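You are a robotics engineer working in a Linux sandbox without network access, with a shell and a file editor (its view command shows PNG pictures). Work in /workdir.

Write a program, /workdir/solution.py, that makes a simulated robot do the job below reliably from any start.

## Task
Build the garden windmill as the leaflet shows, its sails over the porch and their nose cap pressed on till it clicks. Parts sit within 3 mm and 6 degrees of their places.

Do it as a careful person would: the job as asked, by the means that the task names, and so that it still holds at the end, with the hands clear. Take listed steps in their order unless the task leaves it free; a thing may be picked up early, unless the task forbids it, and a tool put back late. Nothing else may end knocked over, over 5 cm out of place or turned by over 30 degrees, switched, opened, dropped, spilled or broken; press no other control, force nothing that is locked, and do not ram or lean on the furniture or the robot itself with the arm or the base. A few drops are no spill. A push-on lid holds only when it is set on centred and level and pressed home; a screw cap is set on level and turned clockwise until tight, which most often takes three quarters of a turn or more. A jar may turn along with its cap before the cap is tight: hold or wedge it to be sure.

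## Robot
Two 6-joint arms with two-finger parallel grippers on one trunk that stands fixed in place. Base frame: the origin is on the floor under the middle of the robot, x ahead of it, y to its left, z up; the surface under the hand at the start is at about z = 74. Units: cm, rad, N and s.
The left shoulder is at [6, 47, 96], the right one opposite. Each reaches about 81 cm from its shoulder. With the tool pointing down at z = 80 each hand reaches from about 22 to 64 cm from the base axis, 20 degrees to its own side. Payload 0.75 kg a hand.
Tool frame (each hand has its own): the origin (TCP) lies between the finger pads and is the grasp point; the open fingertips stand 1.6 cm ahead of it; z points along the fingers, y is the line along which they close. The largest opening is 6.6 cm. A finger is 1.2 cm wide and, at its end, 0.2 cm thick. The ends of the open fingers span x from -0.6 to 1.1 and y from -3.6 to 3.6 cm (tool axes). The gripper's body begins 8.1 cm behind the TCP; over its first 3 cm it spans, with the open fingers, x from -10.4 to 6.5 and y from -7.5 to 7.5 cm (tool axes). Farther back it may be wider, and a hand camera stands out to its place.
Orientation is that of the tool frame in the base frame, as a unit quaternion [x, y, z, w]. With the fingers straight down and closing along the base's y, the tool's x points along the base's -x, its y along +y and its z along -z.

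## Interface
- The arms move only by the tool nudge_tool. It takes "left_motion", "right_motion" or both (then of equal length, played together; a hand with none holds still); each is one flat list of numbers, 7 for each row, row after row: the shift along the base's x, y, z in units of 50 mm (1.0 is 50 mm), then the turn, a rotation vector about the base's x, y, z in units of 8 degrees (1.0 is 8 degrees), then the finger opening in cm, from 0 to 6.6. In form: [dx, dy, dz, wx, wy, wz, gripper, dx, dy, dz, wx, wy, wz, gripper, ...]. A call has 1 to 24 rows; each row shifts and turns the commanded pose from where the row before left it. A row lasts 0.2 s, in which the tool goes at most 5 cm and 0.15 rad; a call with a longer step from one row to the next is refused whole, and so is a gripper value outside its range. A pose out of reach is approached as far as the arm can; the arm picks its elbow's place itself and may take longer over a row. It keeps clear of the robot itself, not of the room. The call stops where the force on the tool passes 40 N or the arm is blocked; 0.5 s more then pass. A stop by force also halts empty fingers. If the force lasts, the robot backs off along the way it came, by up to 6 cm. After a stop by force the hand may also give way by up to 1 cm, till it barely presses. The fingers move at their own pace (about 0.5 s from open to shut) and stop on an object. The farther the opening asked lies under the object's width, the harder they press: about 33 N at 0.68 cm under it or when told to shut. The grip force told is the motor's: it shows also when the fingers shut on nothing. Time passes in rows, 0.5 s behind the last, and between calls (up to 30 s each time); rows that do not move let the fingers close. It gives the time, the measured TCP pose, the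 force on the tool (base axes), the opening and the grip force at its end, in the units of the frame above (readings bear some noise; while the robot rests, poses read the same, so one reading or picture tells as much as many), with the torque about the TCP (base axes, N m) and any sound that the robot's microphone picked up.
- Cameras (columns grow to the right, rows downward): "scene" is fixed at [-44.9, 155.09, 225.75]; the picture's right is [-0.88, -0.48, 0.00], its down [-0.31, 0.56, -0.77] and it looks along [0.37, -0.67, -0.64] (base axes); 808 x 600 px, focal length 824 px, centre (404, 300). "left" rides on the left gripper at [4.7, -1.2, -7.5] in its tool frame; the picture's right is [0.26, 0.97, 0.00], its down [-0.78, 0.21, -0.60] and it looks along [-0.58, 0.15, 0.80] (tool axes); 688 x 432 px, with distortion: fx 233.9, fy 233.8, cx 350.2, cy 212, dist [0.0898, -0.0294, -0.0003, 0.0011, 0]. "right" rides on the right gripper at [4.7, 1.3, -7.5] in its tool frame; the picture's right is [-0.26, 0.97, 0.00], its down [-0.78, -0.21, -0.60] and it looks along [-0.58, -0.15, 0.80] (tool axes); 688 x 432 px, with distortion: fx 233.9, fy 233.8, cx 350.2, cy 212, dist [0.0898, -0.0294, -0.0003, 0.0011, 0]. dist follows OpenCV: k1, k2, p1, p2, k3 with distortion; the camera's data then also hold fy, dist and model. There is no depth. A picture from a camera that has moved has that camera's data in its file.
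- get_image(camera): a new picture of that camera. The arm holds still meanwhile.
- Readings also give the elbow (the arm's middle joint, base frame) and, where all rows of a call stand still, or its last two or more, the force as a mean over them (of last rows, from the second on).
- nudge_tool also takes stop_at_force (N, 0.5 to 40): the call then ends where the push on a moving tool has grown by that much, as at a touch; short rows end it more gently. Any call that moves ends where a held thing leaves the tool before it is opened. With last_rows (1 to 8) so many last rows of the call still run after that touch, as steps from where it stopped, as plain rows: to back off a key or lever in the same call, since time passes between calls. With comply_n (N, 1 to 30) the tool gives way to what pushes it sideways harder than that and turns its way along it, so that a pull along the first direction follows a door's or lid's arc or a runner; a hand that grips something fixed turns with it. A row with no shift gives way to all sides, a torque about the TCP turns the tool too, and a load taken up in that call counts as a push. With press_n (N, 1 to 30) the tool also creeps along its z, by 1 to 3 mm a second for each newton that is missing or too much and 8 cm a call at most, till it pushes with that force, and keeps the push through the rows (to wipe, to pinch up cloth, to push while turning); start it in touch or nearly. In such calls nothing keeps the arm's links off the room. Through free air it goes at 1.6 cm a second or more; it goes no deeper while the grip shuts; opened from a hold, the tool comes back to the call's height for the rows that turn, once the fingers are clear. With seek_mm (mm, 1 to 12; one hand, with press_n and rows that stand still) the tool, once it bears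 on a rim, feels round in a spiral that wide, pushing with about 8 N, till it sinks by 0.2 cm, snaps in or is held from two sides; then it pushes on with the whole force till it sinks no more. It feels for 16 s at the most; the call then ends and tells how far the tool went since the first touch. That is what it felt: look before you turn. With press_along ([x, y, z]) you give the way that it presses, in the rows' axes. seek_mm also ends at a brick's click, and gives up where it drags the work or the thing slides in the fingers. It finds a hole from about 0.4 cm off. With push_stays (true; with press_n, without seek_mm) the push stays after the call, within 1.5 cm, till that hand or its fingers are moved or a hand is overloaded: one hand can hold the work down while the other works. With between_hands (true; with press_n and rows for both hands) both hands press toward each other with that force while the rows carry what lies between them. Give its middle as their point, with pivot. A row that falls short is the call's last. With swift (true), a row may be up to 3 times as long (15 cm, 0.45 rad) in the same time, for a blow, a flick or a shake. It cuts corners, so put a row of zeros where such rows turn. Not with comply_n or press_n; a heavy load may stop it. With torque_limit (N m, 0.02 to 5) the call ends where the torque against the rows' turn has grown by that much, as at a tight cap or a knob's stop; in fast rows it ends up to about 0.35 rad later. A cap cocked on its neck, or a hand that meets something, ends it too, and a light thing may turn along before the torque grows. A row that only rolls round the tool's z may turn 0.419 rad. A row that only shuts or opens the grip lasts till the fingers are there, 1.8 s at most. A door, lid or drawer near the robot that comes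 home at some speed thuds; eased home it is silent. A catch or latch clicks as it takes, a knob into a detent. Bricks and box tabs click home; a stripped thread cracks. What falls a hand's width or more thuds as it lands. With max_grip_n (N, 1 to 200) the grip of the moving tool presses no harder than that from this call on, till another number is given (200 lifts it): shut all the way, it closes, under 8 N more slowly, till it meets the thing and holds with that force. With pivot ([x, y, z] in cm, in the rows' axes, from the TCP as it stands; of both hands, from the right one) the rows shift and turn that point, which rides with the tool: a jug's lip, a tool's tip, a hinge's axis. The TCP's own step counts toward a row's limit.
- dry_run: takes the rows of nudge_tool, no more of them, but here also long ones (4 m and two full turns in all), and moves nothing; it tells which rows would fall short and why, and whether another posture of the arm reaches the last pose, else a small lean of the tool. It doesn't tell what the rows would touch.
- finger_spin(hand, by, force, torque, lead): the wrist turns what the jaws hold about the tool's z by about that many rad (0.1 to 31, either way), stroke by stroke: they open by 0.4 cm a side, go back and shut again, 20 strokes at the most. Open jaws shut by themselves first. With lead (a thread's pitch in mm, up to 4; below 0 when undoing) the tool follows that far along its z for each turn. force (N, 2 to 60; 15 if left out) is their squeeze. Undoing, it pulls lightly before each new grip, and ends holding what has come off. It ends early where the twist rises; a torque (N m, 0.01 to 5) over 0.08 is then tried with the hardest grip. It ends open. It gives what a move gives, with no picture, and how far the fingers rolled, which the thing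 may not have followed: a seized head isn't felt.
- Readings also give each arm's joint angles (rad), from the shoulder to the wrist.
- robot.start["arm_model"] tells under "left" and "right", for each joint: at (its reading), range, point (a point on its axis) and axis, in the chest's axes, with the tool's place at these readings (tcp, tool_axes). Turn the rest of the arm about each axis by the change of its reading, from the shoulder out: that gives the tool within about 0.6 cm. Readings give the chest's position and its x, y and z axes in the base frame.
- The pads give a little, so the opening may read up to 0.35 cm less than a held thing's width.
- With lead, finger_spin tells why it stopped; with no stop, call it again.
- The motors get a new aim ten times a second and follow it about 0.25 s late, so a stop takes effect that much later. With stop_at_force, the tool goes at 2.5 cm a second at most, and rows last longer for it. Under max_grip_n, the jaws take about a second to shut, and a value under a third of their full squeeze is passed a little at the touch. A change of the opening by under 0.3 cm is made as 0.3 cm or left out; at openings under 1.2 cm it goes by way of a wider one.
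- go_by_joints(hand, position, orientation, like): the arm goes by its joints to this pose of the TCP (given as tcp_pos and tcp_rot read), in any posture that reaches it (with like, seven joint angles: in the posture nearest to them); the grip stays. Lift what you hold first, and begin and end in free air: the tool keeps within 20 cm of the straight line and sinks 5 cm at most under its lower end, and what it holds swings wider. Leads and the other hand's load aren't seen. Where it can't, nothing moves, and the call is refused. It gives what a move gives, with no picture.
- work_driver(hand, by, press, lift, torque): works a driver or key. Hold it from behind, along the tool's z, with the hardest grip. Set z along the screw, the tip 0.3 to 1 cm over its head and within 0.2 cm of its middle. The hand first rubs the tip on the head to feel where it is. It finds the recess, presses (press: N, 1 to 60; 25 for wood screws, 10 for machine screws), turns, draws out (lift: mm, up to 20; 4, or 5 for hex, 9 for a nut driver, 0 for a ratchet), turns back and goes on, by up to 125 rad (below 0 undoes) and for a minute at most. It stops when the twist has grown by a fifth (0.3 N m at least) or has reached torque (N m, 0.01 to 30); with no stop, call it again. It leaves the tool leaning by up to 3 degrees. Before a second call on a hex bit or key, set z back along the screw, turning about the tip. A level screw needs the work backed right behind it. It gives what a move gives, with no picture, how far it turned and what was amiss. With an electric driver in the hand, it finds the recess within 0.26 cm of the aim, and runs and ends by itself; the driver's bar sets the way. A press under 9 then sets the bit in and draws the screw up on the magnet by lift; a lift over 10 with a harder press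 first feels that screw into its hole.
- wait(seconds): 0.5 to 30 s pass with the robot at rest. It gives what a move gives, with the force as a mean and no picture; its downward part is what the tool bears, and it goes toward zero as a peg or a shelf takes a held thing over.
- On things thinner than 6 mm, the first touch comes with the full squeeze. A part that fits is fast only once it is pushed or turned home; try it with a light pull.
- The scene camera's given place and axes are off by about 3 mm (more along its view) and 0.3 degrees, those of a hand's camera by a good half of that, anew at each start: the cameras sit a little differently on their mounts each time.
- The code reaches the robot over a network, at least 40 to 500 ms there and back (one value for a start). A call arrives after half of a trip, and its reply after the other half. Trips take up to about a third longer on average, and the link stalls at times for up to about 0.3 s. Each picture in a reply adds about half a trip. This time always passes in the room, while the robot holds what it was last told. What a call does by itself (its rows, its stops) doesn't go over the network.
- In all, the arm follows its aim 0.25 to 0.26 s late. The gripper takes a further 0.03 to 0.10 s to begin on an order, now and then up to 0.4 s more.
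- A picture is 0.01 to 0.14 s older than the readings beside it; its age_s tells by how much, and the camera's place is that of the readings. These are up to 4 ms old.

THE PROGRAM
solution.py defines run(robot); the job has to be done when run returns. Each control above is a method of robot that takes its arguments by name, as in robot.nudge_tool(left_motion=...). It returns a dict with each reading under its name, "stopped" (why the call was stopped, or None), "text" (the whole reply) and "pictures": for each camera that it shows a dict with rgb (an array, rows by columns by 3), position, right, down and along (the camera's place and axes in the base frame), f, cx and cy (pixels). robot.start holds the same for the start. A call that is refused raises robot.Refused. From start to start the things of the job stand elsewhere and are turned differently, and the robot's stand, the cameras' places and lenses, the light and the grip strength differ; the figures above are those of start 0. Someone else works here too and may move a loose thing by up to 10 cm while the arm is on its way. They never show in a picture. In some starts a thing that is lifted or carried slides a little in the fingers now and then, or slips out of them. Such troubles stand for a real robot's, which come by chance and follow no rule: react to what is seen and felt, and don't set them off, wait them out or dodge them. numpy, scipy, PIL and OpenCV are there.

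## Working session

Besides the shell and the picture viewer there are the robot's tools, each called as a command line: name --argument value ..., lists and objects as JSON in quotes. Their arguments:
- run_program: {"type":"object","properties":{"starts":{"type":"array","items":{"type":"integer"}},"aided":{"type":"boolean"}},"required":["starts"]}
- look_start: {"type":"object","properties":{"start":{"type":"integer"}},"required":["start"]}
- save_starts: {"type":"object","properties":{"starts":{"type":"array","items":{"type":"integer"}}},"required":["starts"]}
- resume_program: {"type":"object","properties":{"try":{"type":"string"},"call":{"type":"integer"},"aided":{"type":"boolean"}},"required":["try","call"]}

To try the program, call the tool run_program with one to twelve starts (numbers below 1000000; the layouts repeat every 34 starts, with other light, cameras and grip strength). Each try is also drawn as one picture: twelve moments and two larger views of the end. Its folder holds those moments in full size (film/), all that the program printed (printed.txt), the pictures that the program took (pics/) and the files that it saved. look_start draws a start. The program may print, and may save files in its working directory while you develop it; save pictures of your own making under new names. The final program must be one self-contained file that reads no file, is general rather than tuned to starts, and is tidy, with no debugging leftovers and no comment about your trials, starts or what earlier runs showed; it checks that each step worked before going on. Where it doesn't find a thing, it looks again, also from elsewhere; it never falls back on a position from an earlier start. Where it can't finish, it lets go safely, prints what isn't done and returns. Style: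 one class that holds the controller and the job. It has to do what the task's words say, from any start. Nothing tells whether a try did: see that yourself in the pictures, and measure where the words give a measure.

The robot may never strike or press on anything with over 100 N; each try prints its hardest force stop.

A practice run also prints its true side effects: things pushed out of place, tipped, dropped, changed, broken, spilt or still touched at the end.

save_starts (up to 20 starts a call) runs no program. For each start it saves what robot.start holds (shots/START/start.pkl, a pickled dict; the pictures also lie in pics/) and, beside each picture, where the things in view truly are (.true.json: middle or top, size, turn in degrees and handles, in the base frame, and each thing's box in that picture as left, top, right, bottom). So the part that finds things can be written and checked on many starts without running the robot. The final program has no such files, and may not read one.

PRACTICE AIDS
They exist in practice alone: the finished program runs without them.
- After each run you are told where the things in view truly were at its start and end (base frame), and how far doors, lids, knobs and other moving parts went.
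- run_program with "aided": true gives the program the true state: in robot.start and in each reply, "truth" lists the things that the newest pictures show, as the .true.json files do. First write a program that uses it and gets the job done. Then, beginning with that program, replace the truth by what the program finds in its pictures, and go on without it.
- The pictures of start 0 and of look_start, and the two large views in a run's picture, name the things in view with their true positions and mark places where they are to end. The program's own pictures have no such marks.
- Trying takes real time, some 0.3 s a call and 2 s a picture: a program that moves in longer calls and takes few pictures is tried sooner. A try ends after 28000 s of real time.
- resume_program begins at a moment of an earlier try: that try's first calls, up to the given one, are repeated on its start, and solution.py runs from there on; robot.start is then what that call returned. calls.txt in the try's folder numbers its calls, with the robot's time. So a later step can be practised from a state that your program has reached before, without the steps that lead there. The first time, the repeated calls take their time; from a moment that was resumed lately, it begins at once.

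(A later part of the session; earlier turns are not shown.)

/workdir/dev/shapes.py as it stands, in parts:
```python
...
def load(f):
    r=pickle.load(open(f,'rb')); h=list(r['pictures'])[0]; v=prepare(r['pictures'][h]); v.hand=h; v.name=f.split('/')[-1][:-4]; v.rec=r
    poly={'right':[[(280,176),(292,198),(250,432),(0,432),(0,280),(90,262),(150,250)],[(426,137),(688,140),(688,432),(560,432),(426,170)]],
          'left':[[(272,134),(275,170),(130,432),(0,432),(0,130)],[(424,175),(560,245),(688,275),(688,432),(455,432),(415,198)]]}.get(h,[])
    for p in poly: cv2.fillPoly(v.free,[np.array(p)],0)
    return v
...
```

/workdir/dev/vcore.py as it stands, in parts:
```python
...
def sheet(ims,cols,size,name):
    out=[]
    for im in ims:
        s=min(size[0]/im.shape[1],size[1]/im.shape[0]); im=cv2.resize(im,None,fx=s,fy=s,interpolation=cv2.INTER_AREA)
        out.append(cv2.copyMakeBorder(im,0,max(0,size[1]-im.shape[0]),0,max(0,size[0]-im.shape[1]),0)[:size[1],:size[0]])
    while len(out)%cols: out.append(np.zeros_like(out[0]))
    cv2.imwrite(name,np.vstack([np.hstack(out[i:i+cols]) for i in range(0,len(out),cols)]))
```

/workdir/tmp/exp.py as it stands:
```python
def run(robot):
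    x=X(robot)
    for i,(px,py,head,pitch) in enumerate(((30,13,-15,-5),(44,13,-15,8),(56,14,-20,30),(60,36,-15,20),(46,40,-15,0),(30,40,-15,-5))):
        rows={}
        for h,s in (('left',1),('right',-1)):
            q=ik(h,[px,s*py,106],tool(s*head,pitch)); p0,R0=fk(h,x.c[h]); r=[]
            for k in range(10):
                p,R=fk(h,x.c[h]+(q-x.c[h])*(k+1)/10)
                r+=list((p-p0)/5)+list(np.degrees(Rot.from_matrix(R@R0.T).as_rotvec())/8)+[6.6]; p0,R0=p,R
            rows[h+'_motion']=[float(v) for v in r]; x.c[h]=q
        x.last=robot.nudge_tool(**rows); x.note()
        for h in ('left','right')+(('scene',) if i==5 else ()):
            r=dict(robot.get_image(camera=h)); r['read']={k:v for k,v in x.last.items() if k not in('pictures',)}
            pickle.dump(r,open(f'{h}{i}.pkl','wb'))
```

run_program --starts '[0,1,2,3,4,5,6,7,8,9,10,11]' --aided true

```text
start 0: the program ran to its end; ended at 23 s after 19 calls; force stops 0; side effects: none; picture: runs/015_start0/film.png
truly, at the start (base frame, cm): windmill foot middle [47.8, -4.8, 77.6], turned -94.0 degrees; porch middle [58.6, 7.4, 75.9], turned -173.0 degrees; stage deck middle [51.1, 18.6, 75.6], turned -86.0 degrees; white railing middle [28.9, 18.7, 76.6], turned -89.0 degrees; white railing middle [29.1, 11.7, 76.6], turned -89.0 degrees; white railing middle [32.3, 18.8, 76.6], turned -89.0 degrees; white railing middle [32.5, 11.8, 76.6], turned -89.0 degrees; white railing middle [35.7, 18.9, 76.6], turned -89.0 degrees; white railing middle [35.9, 11.9, 76.6], turned -89.0 degrees; white railing middle [39.1, 19.0, 76.6], turned -89.0 degrees; white railing middle [39.3, 12.0, 76.6], turned -89.0 degrees; large thatched storey middle [59.3, 39.0, 76.9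], turned -27.0 degrees; medium thatched storey middle [46.0, 34.9, 76.8], turned 79.0 degrees; small thatched storey middle [30.8, 38.8, 76.7], turned -144.0 degrees; green cap floor middle [30.9, -6.6, 75.3], turned 108.0 degrees; windshaft middle [37.3, -43.5, 80.0], turned -79.0 degrees
truly, at the end (base frame, cm): windmill foot middle [47.8, -4.8, 77.6], turned -94.0 degrees; porch middle [58.6, 7.4, 75.9], turned -173.0 degrees; stage deck middle [51.1, 18.6, 75.6], turned -86.0 degrees; white railing middle [28.9, 18.7, 76.6], turned -89.0 degrees; white railing middle [29.1, 11.7, 76.6], turned -89.0 degrees; white railing middle [32.3, 18.8, 76.6], turned -89.0 degrees; white railing middle [32.5, 11.8, 76.6], turned -89.0 degrees; white railing middle [35.7, 18.9, 76.6], turned -89.0 degrees; white railing middle [35.9, 11.9, 76.6], turned -89.0 degrees; white railing middle [39.1, 19.0, 76.6], turned -89.0 degrees; white railing middle [39.3, 12.0, 76.6], turned -89.0 degrees; large thatched storey middle [59.3, 39.0, 76.9], turned -27.0 degrees; medium thatched storey middle [46.0, 34.9, 76.8], turned 79.0 degrees; small thatched storey middle [30.8, 38.8, 76.7], turned -144.0 degrees; green cap floor middle [30.9, -6.6, 75.3], turned 108.0 degrees; windshaft middle [37.3, -43.5, 80.0], turned -79.0 degrees

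start 1: the program ran to its end; ended at 17 s after 19 calls; force stops 0; side effects: none; picture: runs/015_start1/film.png
truly, at the start (base frame, cm): windmill foot middle [55.8, 0.1, 77.6], turned 19.0 degrees; porch middle [30.0, 15.6, 75.9], turned -60.0 degrees; stage deck middle [51.9, 18.2, 75.6], turned -78.0 degrees; white railing middle [27.3, 7.6, 76.6], turned -74.0 degrees; white railing middle [29.2, 0.9, 76.6], turned -74.0 degrees; white railing middle [30.5, 8.5, 76.6], turned -74.0 degrees; white railing middle [32.5, 1.8, 76.6], turned -74.0 degrees; white railing middle [33.8, 9.5, 76.6], turned -74.0 degrees; white railing middle [35.7, 2.8, 76.6], turned -74.0 degrees; white railing middle [37.1, 10.4, 76.6], turned -74.0 degrees; white railing middle [39.0, 3.7, 76.6], turned -74.0 degrees; large thatched storey middle [65.1, 34.3, 76.9], turned -14.0 degrees; medium thatched storey middle [36.1, 39.5, 76.8], turned -1.0 degrees; small thatched storey middle [24.9, 34.8, 76.7], turned 41.0 degrees; green cap floor middle [37.3, -17.3, 75.3], turned 94.0 degrees; windshaft middle [46.5, -43.3, 80.0], turned -86.0 degrees
truly, at the end (base frame, cm): windmill foot middle [55.8, 0.1, 77.6], turned 19.0 degrees; porch middle [30.0, 15.6, 75.9], turned -60.0 degrees; stage deck middle [51.9, 18.2, 75.6], turned -78.0 degrees; white railing middle [27.3, 7.6, 76.6], turned -74.0 degrees; white railing middle [29.2, 0.9, 76.6], turned -74.0 degrees; white railing middle [30.5, 8.5, 76.6], turned -74.0 degrees; white railing middle [32.5, 1.8, 76.6], turned -74.0 degrees; white railing middle [33.8, 9.5, 76.6], turned -74.0 degrees; white railing middle [35.7, 2.8, 76.6], turned -74.0 degrees; white railing middle [37.1, 10.4,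 76.6], turned -74.0 degrees; white railing middle [39.0, 3.7, 76.6], turned -74.0 degrees; large thatched storey middle [65.1, 34.3, 76.9], turned -14.0 degrees; medium thatched storey middle [36.1, 39.5, 76.8], turned -1.0 degrees; small thatched storey middle [24.9, 34.8, 76.7], turned 41.0 degrees; green cap floor middle [37.3, -17.3, 75.3], turned 94.0 degrees; windshaft middle [46.5, -43.3, 80.0], turned -86.0 degrees

start 2: the program ran to its end; ended at 19 s after 19 calls; force stops 0; side effects: none; picture: runs/015_start2/film.png
truly, at the start (base frame, cm): windmill foot middle [53.0, 3.9, 77.6], turned -81.0 degrees; porch middle [40.9, -3.8, 75.9], turned 76.0 degrees; stage deck middle [51.9, 24.1, 75.6], turned -89.0 degrees; white railing middle [24.6, 16.9, 76.6], turned -66.0 degrees; white railing middle [27.4, 10.5, 76.6], turned -66.0 degrees; white railing middle [27.7, 18.3, 76.6], turned -66.0 degrees; white railing middle [30.5, 11.9, 76.6], turned -66.0 degrees; white railing middle [30.8, 19.7, 76.6], turned -66.0 degrees; white railing middle [33.6, 13.3, 76.6], turned -66.0 degrees; white railing middle [33.9, 21.0, 76.6], turned -66.0 degrees; white railing middle [36.7, 14.6, 76.6], turned -66.0 degrees; large thatched storey middle [55.6, 42.6, 76.9], turned 83.0 degrees; medium thatched storey middle [35.0, 46.6, 76.8], turned 22.0 degrees; small thatched storey middle [24.9, 40.5, 76.7], turned 53.0 degrees; green cap floor middle [33.1, -6.9, 75.3], turned -77.0 degrees; windshaft middle [48.6, -36.8, 80.0], turned -74.0 degrees
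truly, at the end (base frame, cm): windmill foot middle [53.0, 3.9, 77.6], turned -81.0 degrees; porch middle [40.9, -3.8, 75.9], turned 76.0 degrees; stage deck middle [51.9, 24.1, 75.6], turned -89.0 degrees; white railing middle [24.6, 16.9, 76.6], turned -66.0 degrees; white railing middle [27.4, 10.5, 76.6], turned -66.0 degrees; white railing middle [27.7, 18.3, 76.6], turned -66.0 degrees; white railing middle [30.5, 11.9, 76.6], turned -66.0 degrees; white railing middle [30.8, 19.7, 76.6], turned -66.0 degrees; white railing middle [33.6, 13.3, 76.6], turned -66.0 degrees; white railing middle [33.9, 21.0, 76.6], turned -66.0 degrees; white railing middle [36.7, 14.6, 76.6], turned -66.0 degrees; large thatched storey middle [55.6, 42.6, 76.9], turned 83.0 degrees; medium thatched storey middle [35.0, 46.6, 76.8], turned 22.0 degrees; small thatched storey middle [24.9, 40.5, 76.7], turned 53.0 degrees; green cap floor middle [33.1, -6.9, 75.3], turned -77.0 degrees; windshaft middle [48.6, -36.8, 80.0], turned -74.0 degrees

start 3: the program ran to its end; ended at 20 s after 19 calls; force stops 0; side effects: none; picture: runs/015_start3/film.png
truly, at the start (base frame, cm): windmill foot middle [55.2, -17.2, 77.6], turned 68.0 degrees; porch middle [41.5, -9.3, 75.9], turned -25.0 degrees; stage deck middle [64.4, 8.1, 75.6], turned -2.0 degrees; white railing middle [41.5, 7.7, 76.6], turned -97.0 degrees; white railing middle [40.6, 0.7, 76.6], turned -97.0 degrees; white railing middle [44.9, 7.3, 76.6], turned -97.0 degrees; white railing middle [44.0, 0.3, 76.6], turned -97.0 degrees; white railing middle [48.2, 6.8, 76.6], turned -97.0 degrees; white railing middle [47.4, -0.1, 76.6], turned -97.0 degrees; white railing middle [51.6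, 6.4, 76.6], turned -97.0 degrees; white railing middle [50.7, -0.5, 76.6], turned -97.0 degrees; large thatched storey middle [72.3, 28.0, 76.9], turned -34.0 degrees; medium thatched storey middle [57.0, 29.5, 76.8], turned 125.0 degrees; small thatched storey middle [42.5, 25.1, 76.7], turned 41.0 degrees; green cap floor middle [34.3, -20.0, 75.3], turned -13.0 degrees; windshaft middle [33.2, -55.1, 80.0], turned -121.0 degrees
truly, at the end (base frame, cm): windmill foot middle [55.2, -17.2, 77.6], turned 68.0 degrees; stage deck middle [64.4, 8.1, 75.6], turned -2.0 degrees; white railing middle [41.5, 7.7, 76.6], turned -97.0 degrees; white railing middle [40.6, 0.7, 76.6], turned -97.0 degrees; white railing middle [44.9, 7.3, 76.6], turned -97.0 degrees; white railing middle [44.0, 0.3, 76.6], turned -97.0 degrees; white railing middle [48.2, 6.8, 76.6], turned -97.0 degrees; white railing middle [47.4, -0.1, 76.6], turned -97.0 degrees; white railing middle [51.6, 6.4, 76.6], turned -97.0 degrees; white railing middle [50.7, -0.5, 76.6], turned -97.0 degrees; large thatched storey middle [72.3, 28.0, 76.9], turned -34.0 degrees; medium thatched storey middle [57.0, 29.5, 76.8], turned 125.0 degrees; small thatched storey middle [42.5, 25.1, 76.7], turned 41.0 degrees; green cap floor middle [34.3, -20.0, 75.3], turned -13.0 degrees; windshaft middle [33.2, -55.1, 80.0], turned -121.0 degrees; cap roof middle [32.2, -33.3, 76.0], turned -48.0 degrees

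start 4: the program ran to its end; ended at 21 s after 19 calls; force stops 0; side effects: none; picture: runs/015_start4/film.png
truly, at the start (base frame, cm): windmill foot middle [59.8, -7.4, 77.6], turned 88.0 degrees; porch middle [35.1, 0.2, 75.9], turned 92.0 degrees; stage deck middle [55.8, 14.4, 75.6], turned -103.0 degrees; white railing middle [31.5, 22.7, 76.6], turned -86.0 degrees; white railing middle [32.0, 15.7, 76.6], turned -86.0 degrees; white railing middle [34.9, 22.9, 76.6], turned -86.0 degrees; white railing middle [35.4, 15.9, 76.6], turned -86.0 degrees; white railing middle [38.3, 23.2, 76.6], turned -86.0 degrees; white railing middle [38.8, 16.2, 76.6], turned -86.0 degrees; white railing middle [41.7, 23.4, 76.6], turned -86.0 degrees; white railing middle [42.2, 16.4, 76.6], turned -86.0 degrees; large thatched storey middle [64.4, 32.1, 76.9], turned -13.0 degrees; medium thatched storey middle [44.4, 34.5, 76.8], turned -49.0 degrees; small thatched storey middle [35.6, 47.2, 76.7], turned -157.0 degrees; green cap floor middle [32.9, -18.5, 75.3], turned -101.0 degrees; windshaft middle [30.7, -41.4, 80.0], turned -106.0 degrees
truly, at the end (base frame, cm): windmill foot middle [59.8, -7.4, 77.6], turned 88.0 degrees; porch middle [35.1, 0.2, 75.9], turned 92.0 degrees; stage deck middle [55.8, 14.4, 75.6], turned -103.0 degrees; white railing middle [31.5, 22.7, 76.6], turned -86.0 degrees; white railing middle [32.0, 15.7, 76.6], turned -86.0 degrees; white railing middle [34.9, 22.9, 76.6], turned -86.0 degrees; white railing middle [35.4, 15.9, 76.6], turned -86.0 degrees; white railing middle [38.3, 23.2, 76.6], turned -86.0 degrees; white railing middle [38.8, 16.2, 76.6], turned -86.0 degrees; white railing middle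 [41.7, 23.4, 76.6], turned -86.0 degrees; white railing middle [42.2, 16.4, 76.6], turned -86.0 degrees; large thatched storey middle [64.4, 32.1, 76.9], turned -13.0 degrees; medium thatched storey middle [44.4, 34.5, 76.8], turned -49.0 degrees; small thatched storey middle [35.6, 47.2, 76.7], turned -157.0 degrees; green cap floor middle [32.9, -18.5, 75.3], turned -101.0 degrees; windshaft middle [30.7, -41.4, 80.0], turned -106.0 degrees

start 5: the program ran to its end; ended at 19 s after 19 calls; force stops 0; side effects: none; picture: runs/015_start5/film.png
truly, at the start (base frame, cm): windmill foot middle [53.1, 3.6, 77.6], turned -103.0 degrees; porch middle [33.9, 33.1, 75.9], turned -146.0 degrees; stage deck middle [52.4, 28.1, 75.6], turned 16.0 degrees; white railing middle [30.3, 24.8, 76.6], turned -86.0 degrees; white railing middle [30.9, 17.8, 76.6], turned -86.0 degrees; white railing middle [33.7, 25.0, 76.6], turned -86.0 degrees; white railing middle [34.3, 18.0, 76.6], turned -86.0 degrees; white railing middle [37.1, 25.3, 76.6], turned -86.0 degrees; white railing middle [37.7, 18.3, 76.6], turned -86.0 degrees; white railing middle [40.5, 25.5, 76.6], turned -86.0 degrees; white railing middle [41.0, 18.6, 76.6], turned -86.0 degrees; large thatched storey middle [42.2, 45.1, 76.9], turned 3.0 degrees; medium thatched storey middle [26.2, 49.5, 76.8], turned -59.0 degrees; small thatched storey middle [23.7, 33.8, 76.7], turned -98.0 degrees; green cap floor middle [37.7, -2.7, 75.3], turned -171.0 degrees; windshaft middle [41.9, -42.1, 80.0], turned -102.0 degrees
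truly, at the end (base frame, cm): windmill foot middle [53.1, 3.6, 77.6], turned -103.0 degrees; porch middle [33.9, 33.1, 75.9], turned -146.0 degrees; stage deck middle [52.4, 28.1, 75.6], turned 16.0 degrees; white railing middle [30.3, 24.8, 76.6], turned -86.0 degrees; white railing middle [30.9, 17.8, 76.6], turned -86.0 degrees; white railing middle [33.7, 25.0, 76.6], turned -86.0 degrees; white railing middle [34.3, 18.0, 76.6], turned -86.0 degrees; white railing middle [37.1, 25.3, 76.6], turned -86.0 degrees; white railing middle [37.7, 18.3, 76.6], turned -86.0 degrees; white railing middle [40.5, 25.5, 76.6], turned -86.0 degrees; white railing middle [41.0, 18.6, 76.6], turned -86.0 degrees; large thatched storey middle [42.2, 45.1, 76.9], turned 3.0 degrees; medium thatched storey middle [26.2, 49.5, 76.8], turned -59.0 degrees; small thatched storey middle [23.7, 33.8, 76.7], turned -98.0 degrees; green cap floor middle [37.7, -2.7, 75.3], turned -171.0 degrees; windshaft middle [41.9, -42.1, 80.0], turned -102.0 degrees

start 6: the program ran to its end; ended at 19 s after 19 calls; force stops 0; side effects: none; picture: runs/015_start6/film.png
truly, at the start (base frame, cm): windmill foot middle [56.7, -9.4, 77.6], turned -164.0 degrees; porch middle [45.4, 2.5, 75.9], turned -23.0 degrees; stage deck middle [63.2, 12.7, 75.6], turned -112.0 degrees; white railing middle [41.0, 18.7, 76.6], turned -109.0 degrees; white railing middle [38.7, 12.1, 76.6], turned -109.0 degrees; white railing middle [44.2, 17.6, 76.6], turned -109.0 degrees; white railing middle [42.0, 11.0, 76.6], turned -109.0 degrees; white railing middle [47.4, 16.5, 76.6], turned -109.0 degrees; white railing middle [45.2, 9.9, 76.6], turned -109.0 degrees; white railing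 middle [50.7, 15.4, 76.6], turned -109.0 degrees; white railing middle [48.4, 8.8, 76.6], turned -109.0 degrees; large thatched storey middle [71.8, 28.8, 76.9], turned -2.0 degrees; medium thatched storey middle [60.1, 32.5, 76.8], turned -176.0 degrees; small thatched storey middle [47.3, 31.8, 76.7], turned 95.0 degrees; green cap floor middle [34.0, -20.1, 75.3], turned -67.0 degrees; windshaft middle [31.2, -43.7, 80.0], turned -95.0 degrees
truly, at the end (base frame, cm): windmill foot middle [56.7, -9.4, 77.6], turned -164.0 degrees; stage deck middle [63.2, 12.7, 75.6], turned -112.0 degrees; white railing middle [41.0, 18.7, 76.6], turned -109.0 degrees; white railing middle [38.7, 12.1, 76.6], turned -109.0 degrees; white railing middle [44.2, 17.6, 76.6], turned -109.0 degrees; white railing middle [47.4, 16.5, 76.6], turned -109.0 degrees; white railing middle [45.2, 9.9, 76.6], turned -109.0 degrees; white railing middle [50.7, 15.4, 76.6], turned -109.0 degrees; large thatched storey middle [71.8, 28.8, 76.9], turned -2.0 degrees; medium thatched storey middle [60.1, 32.5, 76.8], turned -176.0 degrees; small thatched storey middle [47.3, 31.8, 76.7], turned 95.0 degrees; green cap floor middle [34.0, -20.1, 75.3], turned -67.0 degrees; windshaft middle [31.2, -43.7, 80.0], turned -95.0 degrees; cap roof middle [33.0, -32.2, 76.0], turned -91.0 degrees; cream sail pair middle [47.4, -31.4, 74.6], turned -100.0 degrees; red sail pair middle [59.2, -41.7, 74.6], turned 99.0 degrees

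start 7: the program ran to its end; ended at 23 s after 19 calls; force stops 0; side effects: none; picture: runs/015_start7/film.png
truly, at the start (base frame, cm): windmill foot middle [48.5, 3.7, 77.6], turned -75.0 degrees; porch middle [24.2, 0.1, 75.9], turned 155.0 degrees; stage deck middle [46.7, 28.3, 75.6], turned -4.0 degrees; white railing middle [23.5, 31.2, 76.6], turned -96.0 degrees; white railing middle [22.8, 24.2, 76.6], turned -96.0 degrees; white railing middle [26.9, 30.8, 76.6], turned -96.0 degrees; white railing middle [26.2, 23.8, 76.6], turned -96.0 degrees; white railing middle [30.3, 30.4, 76.6], turned -96.0 degrees; white railing middle [29.5, 23.4, 76.6], turned -96.0 degrees; white railing middle [33.7, 30.0, 76.6], turned -96.0 degrees; white railing middle [32.9, 23.1, 76.6], turned -96.0 degrees; large thatched storey middle [58.3, 53.3, 76.9], turned -148.0 degrees; medium thatched storey middle [41.4, 44.1, 76.8], turned -83.0 degrees; small thatched storey middle [29.7, 48.0, 76.7], turned 121.0 degrees; green cap floor middle [33.7, -6.3, 75.3], turned -136.0 degrees; windshaft middle [34.1, -40.0, 80.0], turned -113.0 degrees
truly, at the end (base frame, cm): windmill foot middle [48.5, 3.7, 77.6], turned -75.0 degrees; porch middle [24.2, 0.1, 75.9], turned 155.0 degrees; stage deck middle [46.7, 28.3, 75.6], turned -4.0 degrees; white railing middle [23.5, 31.2, 76.6], turned -96.0 degrees; white railing middle [22.8, 24.2, 76.6], turned -96.0 degrees; white railing middle [26.9, 30.8, 76.6], turned -96.0 degrees; white railing middle [26.2, 23.8, 76.6], turned -96.0 degrees; white railing middle [30.3, 30.4, 76.6], turned -96.0 degrees; white railing middle [29.5, 23.4, 76.6], turned -96.0 degrees; white railing middle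 [33.7, 30.0, 76.6], turned -96.0 degrees; white railing middle [32.9, 23.1, 76.6], turned -96.0 degrees; large thatched storey middle [58.3, 53.3, 76.9], turned -148.0 degrees; medium thatched storey middle [41.4, 44.1, 76.8], turned -83.0 degrees; small thatched storey middle [29.7, 48.0, 76.7], turned 121.0 degrees; green cap floor middle [33.7, -6.3, 75.3], turned -136.0 degrees; windshaft middle [34.1, -40.0, 80.0], turned -113.0 degrees

start 8: the program ran to its end; ended at 25 s after 19 calls; force stops 0; side effects: none; picture: runs/015_start8/film.png
truly, at the start (base frame, cm): windmill foot middle [57.2, 3.2, 77.6], turned -19.0 degrees; porch middle [42.4, 11.9, 75.9], turned -48.0 degrees; stage deck middle [55.2, 25.7, 75.6], turned -92.0 degrees; white railing middle [33.2, 27.2, 76.6], turned -90.0 degrees; white railing middle [33.3, 20.2, 76.6], turned -90.0 degrees; white railing middle [36.6, 27.3, 76.6], turned -90.0 degrees; white railing middle [36.7, 20.3, 76.6], turned -90.0 degrees; white railing middle [40.0, 27.3, 76.6], turned -90.0 degrees; white railing middle [40.1, 20.3, 76.6], turned -90.0 degrees; white railing middle [43.4, 27.3, 76.6], turned -90.0 degrees; white railing middle [43.5, 20.3, 76.6], turned -90.0 degrees; large thatched storey middle [59.7, 41.4, 76.9], turned 89.0 degrees; medium thatched storey middle [72.0, 31.0, 76.8], turned -66.0 degrees; small thatched storey middle [43.6, 43.8, 76.7], turned -119.0 degrees; green cap floor middle [38.3, -6.6, 75.3], turned 89.0 degrees; windshaft middle [39.0, -40.2, 80.0], turned -116.0 degrees
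truly, at the end (base frame, cm): windmill foot middle [57.2, 3.2, 77.6], turned -19.0 degrees; porch middle [42.4, 11.9, 75.9], turned -48.0 degrees; stage deck middle [55.2, 25.7, 75.6], turned -92.0 degrees; white railing middle [33.2, 27.2, 76.6], turned -90.0 degrees; white railing middle [33.3, 20.2, 76.6], turned -90.0 degrees; white railing middle [36.6, 27.3, 76.6], turned -90.0 degrees; white railing middle [36.7, 20.3, 76.6], turned -90.0 degrees; white railing middle [40.0, 27.3, 76.6], turned -90.0 degrees; white railing middle [40.1, 20.3, 76.6], turned -90.0 degrees; white railing middle [43.4, 27.3, 76.6], turned -90.0 degrees; white railing middle [43.5, 20.3, 76.6], turned -90.0 degrees; large thatched storey middle [59.7, 41.4, 76.9], turned 89.0 degrees; medium thatched storey middle [72.0, 31.0, 76.8], turned -66.0 degrees; small thatched storey middle [43.6, 43.8, 76.7], turned -119.0 degrees; green cap floor middle [38.3, -6.6, 75.3], turned 89.0 degrees; windshaft middle [39.0, -40.2, 80.0], turned -116.0 degrees

start 9: the program ran to its end; ended at 17 s after 19 calls; force stops 0; side effects: none; picture: runs/015_start9/film.png
truly, at the start (base frame, cm): windmill foot middle [42.4, 3.2, 77.6], turned -158.0 degrees; porch middle [36.2, -28.6, 75.9], turned -169.0 degrees; stage deck middle [45.5, 23.1, 75.6], turned -76.0 degrees; white railing middle [23.4, 21.3, 76.6], turned -83.0 degrees; white railing middle [24.2, 14.3, 76.6], turned -83.0 degrees; white railing middle [26.8, 21.7, 76.6], turned -83.0 degrees; white railing middle [27.6, 14.7, 76.6], turned -83.0 degrees; white railing middle [30.2, 22.1, 76.6], turned -83.0 degrees; white railing middle [31.0, 15.1, 76.6], turned -83.0 degrees; white railing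 middle [33.5, 22.5, 76.6], turned -83.0 degrees; white railing middle [34.3, 15.5, 76.6], turned -83.0 degrees; large thatched storey middle [28.3, 50.9, 76.9], turned -70.0 degrees; medium thatched storey middle [45.1, 44.9, 76.8], turned -112.0 degrees; small thatched storey middle [29.2, 34.7, 76.7], turned 59.0 degrees; green cap floor middle [65.6, -22.1, 75.3], turned -137.0 degrees; windshaft middle [41.0, -37.1, 80.0], turned -89.0 degrees
truly, at the end (base frame, cm): windmill foot middle [42.4, 3.2, 77.6], turned -158.0 degrees; porch middle [36.2, -28.6, 75.9], turned -169.0 degrees; stage deck middle [45.5, 23.1, 75.6], turned -76.0 degrees; white railing middle [23.4, 21.3, 76.6], turned -83.0 degrees; white railing middle [24.2, 14.3, 76.6], turned -83.0 degrees; white railing middle [26.8, 21.7, 76.6], turned -83.0 degrees; white railing middle [27.6, 14.7, 76.6], turned -83.0 degrees; white railing middle [30.2, 22.1, 76.6], turned -83.0 degrees; white railing middle [31.0, 15.1, 76.6], turned -83.0 degrees; white railing middle [33.5, 22.5, 76.6], turned -83.0 degrees; white railing middle [34.3, 15.5, 76.6], turned -83.0 degrees; large thatched storey middle [28.3, 50.9, 76.9], turned -70.0 degrees; medium thatched storey middle [45.1, 44.9, 76.8], turned -112.0 degrees; small thatched storey middle [29.2, 34.7, 76.7], turned 59.0 degrees; green cap floor middle [65.6, -22.1, 75.3], turned -137.0 degrees; windshaft middle [41.0, -37.1, 80.0], turned -89.0 degrees

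start 10: the program ran to its end; ended at 21 s after 19 calls; force stops 0; side effects: none; picture: runs/015_start10/film.png
truly, at the start (base frame, cm): windmill foot middle [43.0, -12.4, 77.6], turned -101.0 degrees; porch middle [25.9, -15.0, 75.9], turned 57.0 degrees; stage deck middle [56.2, 8.1, 75.6], turned 139.0 degrees; white railing middle [27.8, 13.7, 76.6], turned -101.0 degrees; white railing middle [26.4, 6.8, 76.6], turned -101.0 degrees; white railing middle [31.1, 13.0, 76.6], turned -101.0 degrees; white railing middle [29.8, 6.2, 76.6], turned -101.0 degrees; white railing middle [34.5, 12.4, 76.6], turned -101.0 degrees; white railing middle [33.1, 5.5, 76.6], turned -101.0 degrees; white railing middle [37.8, 11.7, 76.6], turned -101.0 degrees; white railing middle [36.4, 4.9, 76.6], turned -101.0 degrees; large thatched storey middle [67.9, 31.5, 76.9], turned 116.0 degrees; medium thatched storey middle [50.9, 34.6, 76.8], turned -161.0 degrees; small thatched storey middle [33.1, 23.0, 76.7], turned -90.0 degrees; green cap floor middle [28.6, -5.8, 75.3], turned 170.0 degrees; windshaft middle [23.8, -54.1, 80.0], turned -117.0 degrees
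truly, at the end (base frame, cm): windmill foot middle [43.0, -12.4, 77.6], turned -101.0 degrees; porch middle [25.9, -15.0, 75.9], turned 57.0 degrees; stage deck middle [56.2, 8.1, 75.6], turned 139.0 degrees; white railing middle [27.8, 13.7, 76.6], turned -101.0 degrees; white railing middle [26.4, 6.8, 76.6], turned -101.0 degrees; white railing middle [31.1, 13.0, 76.6], turned -101.0 degrees; white railing middle [29.8, 6.2, 76.6], turned -101.0 degrees; white railing middle [34.5, 12.4, 76.6], turned -101.0 degrees; white railing middle [33.1, 5.5, 76.6], turned -101.0 degrees; white railing middle [37.8, 11.7, 76.6], turned -101.0 degrees; white railing middle [36.4, 4.9, 76.6], turned -101.0 degrees; large thatched storey middle [67.9, 31.5, 76.9], turned 116.0 degrees; medium thatched storey middle [50.9, 34.6, 76.8], turned -161.0 degrees; small thatched storey middle [33.1, 23.0, 76.7], turned -90.0 degrees; green cap floor middle [28.6, -5.8, 75.3], turned 170.0 degrees; windshaft middle [23.8, -54.1, 80.0], turned -117.0 degrees

start 11: the program ran to its end; ended at 21 s after 19 calls; force stops 0; side effects: none; picture: runs/015_start11/film.png
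truly, at the start (base frame, cm): windmill foot middle [50.7, -17.3, 77.6], turned -102.0 degrees; porch middle [29.5, -16.1, 75.9], turned 151.0 degrees; stage deck middle [64.1, 12.4, 75.6], turned -97.0 degrees; white railing middle [34.1, 10.1, 76.6], turned -105.0 degrees; white railing middle [32.3, 3.3, 76.6], turned -105.0 degrees; white railing middle [37.3, 9.2, 76.6], turned -105.0 degrees; white railing middle [35.5, 2.4, 76.6], turned -105.0 degrees; white railing middle [40.6, 8.3, 76.6], turned -105.0 degrees; white railing middle [38.8, 1.6, 76.6], turned -105.0 degrees; white railing middle [43.9, 7.4, 76.6], turned -105.0 degrees; white railing middle [42.1, 0.7, 76.6], turned -105.0 degrees; large thatched storey middle [63.8, 33.6, 76.9], turned 125.0 degrees; medium thatched storey middle [49.9, 19.6, 76.8], turned -105.0 degrees; small thatched storey middle [46.8, 32.0, 76.7], turned -165.0 degrees; green cap floor middle [28.9, -39.3, 75.3], turned -101.0 degrees; windshaft middle [30.6, -53.5, 80.0], turned -77.0 degrees
truly, at the end (base frame, cm): windmill foot middle [50.7, -17.3, 77.6], turned -102.0 degrees; porch middle [29.5, -16.1, 75.9], turned 151.0 degrees; stage deck middle [64.1, 12.4, 75.6], turned -97.0 degrees; white railing middle [34.1, 10.1, 76.6], turned -105.0 degrees; white railing middle [32.3, 3.3, 76.6], turned -105.0 degrees; white railing middle [37.3, 9.2, 76.6], turned -105.0 degrees; white railing middle [35.5, 2.4, 76.6], turned -105.0 degrees; large thatched storey middle [63.8, 33.6, 76.9], turned 125.0 degrees; medium thatched storey middle [49.9, 19.6, 76.8], turned -105.0 degrees; small thatched storey middle [46.8, 32.0, 76.7], turned -165.0 degrees; green cap floor middle [28.9, -39.3, 75.3], turned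 -101.0 degrees; windshaft middle [30.6, -53.5, 80.0], turned -77.0 degrees; cap roof middle [35.8, -18.9, 76.0], turned 1.0 degrees; cream sail pair middle [42.1, -43.3, 74.6], turned -94.0 degrees; red sail pair middle [58.4, -42.6, 74.6], turned -98.0 degrees; red finial middle [58.8, -40.6, 76.5], turned -15.0 degrees
```

```bash
cd /workdir; ls runs/015_start3 runs/015_start3/pics | head -50 | tr '\n' ' '; cat > tmp/p.py <<'E'
import sys; sys.path.insert(0,'dev')
from shapes import *
ims=[]
for s in (3,11):
    for n in 'left0 left1 left2 left4 right0 right1 right2 right4'.split():
        r=pickle.load(open(f'runs/015_start{s}/{n}.pkl','rb')); ims.append(list(r['pictures'].values())[0]['rgb'][:,:,::-1])
sheet(ims,4,(480,302),'tmp/a.png')
seen={}
for f in glob.glob('runs/015_start*/*.pkl'):
    for t in pickle.load(open(f,'rb'))['truth']: seen.setdefault(t['name'],{})[int(f.split('/')[1][9:])]=t
for k,v in seen.items():
    if not any(w in k for w in ('storey','railing','foot','porch','deck','floor','windshaft')): print(k,len(v),list(v.values())[0])
E
python3 tmp/p.py
```

```text
runs/015_start3: calls.txt film film.png left0.pkl left1.pkl left2.pkl left3.pkl left4.pkl left5.pkl pics printed.txt right0.pkl right1.pkl right2.pkl right3.pkl right4.pkl right5.pkl scene5.pkl solution.py  runs/015_start3/pics: 000_left.json 000_left.png 000_right.json 000_right.png 000_scene.json 000_scene.png 002_left.json 002_left.png 003_right.json 003_right.png 006_left.json 006_left.png 007_right.json 007_right.png 009_left.json 009_left.png 010_right.json 010_right.png 013_left.json 013_left.png 014_right.json 014_right.png 016_left.json 016_left.png 017_right.json 017_right.png 020_left.json 020_left.png cap roof 3 {'name': 'cap roof', 'centre': [35.8, -18.9, 76.0], 'size': [5.8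, 7.8, 4.1], 'yaw': 1.0, 'tilt': 0, 'foot_top_z': [74.0, 78.1]}
cream sail pair 3 {'name': 'cream sail pair', 'centre': [42.1, -43.3, 74.6], 'size': [23.2, 6.8, 1.2], 'yaw': -94.0, 'tilt': 0, 'foot_top_z': [74.0, 75.2]}
red sail pair 2 {'name': 'red sail pair', 'centre': [58.4, -42.6, 74.6], 'size': [23.2, 6.8, 1.2], 'yaw': -98.0, 'tilt': 0, 'foot_top_z': [74.0, 75.2]}
red finial 1 {'name': 'red finial', 'centre': [58.8, -40.6, 76.5], 'size': [1.4, 1.4, 3.8], 'yaw': -15.0, 'tilt': 0, 'foot_top_z': [74.6, 78.4]}
```

View /workdir/tmp/a.png

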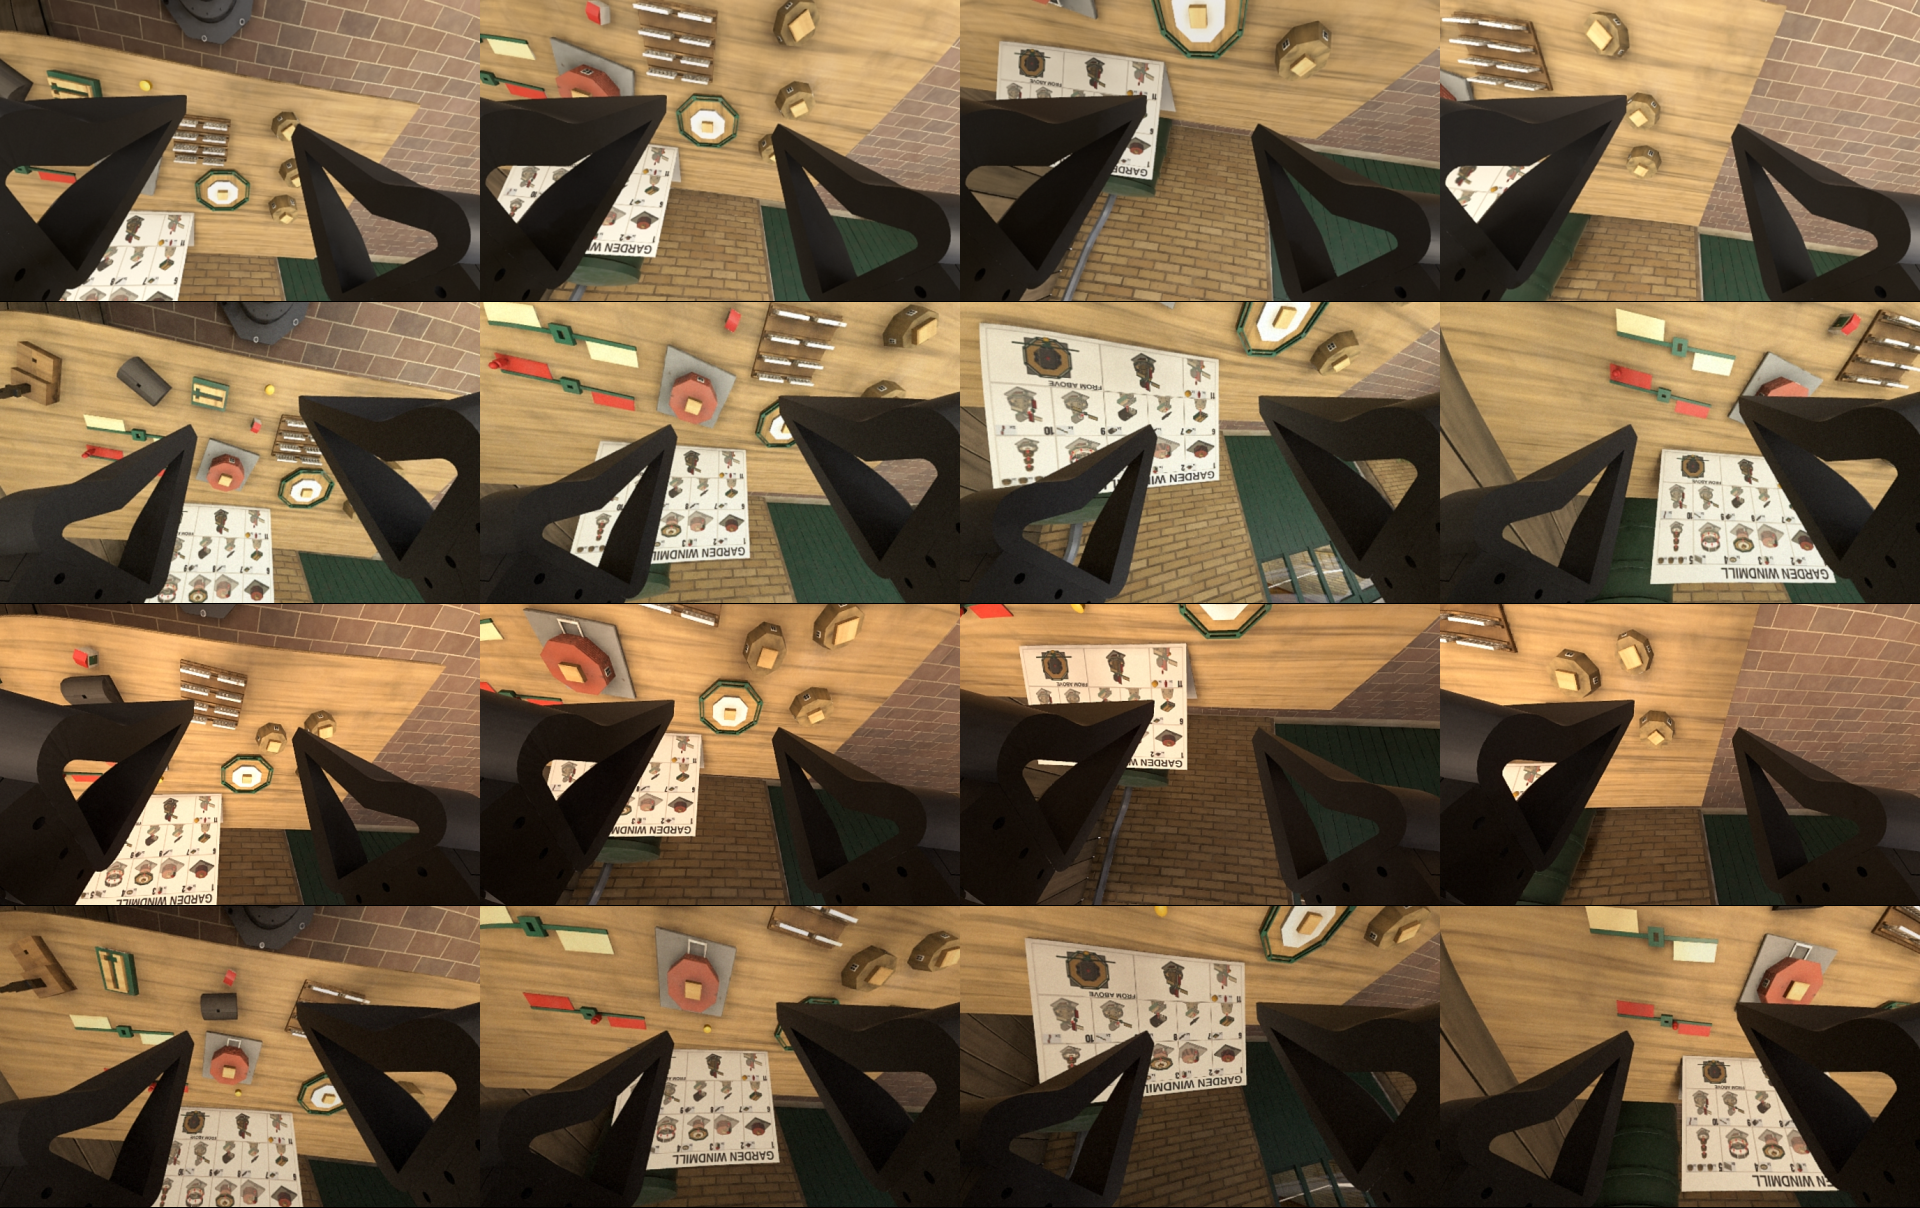

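```bash
cd /workdir
sed -i 's/((30,13,-15,-5),(44,13,-15,8),(56,14,-20,30),(60,36,-15,20),(46,40,-15,0),(30,40,-15,-5))/((30,13,-15,-5),(40,13,-15,4),(50,14,-18,17),(52,38,-15,15),(42,42,-15,3),(30,42,-15,-5))/' tmp/exp.py; cat dev/base.py tmp/exp.py > solution.py
```

```text
(no output)
```

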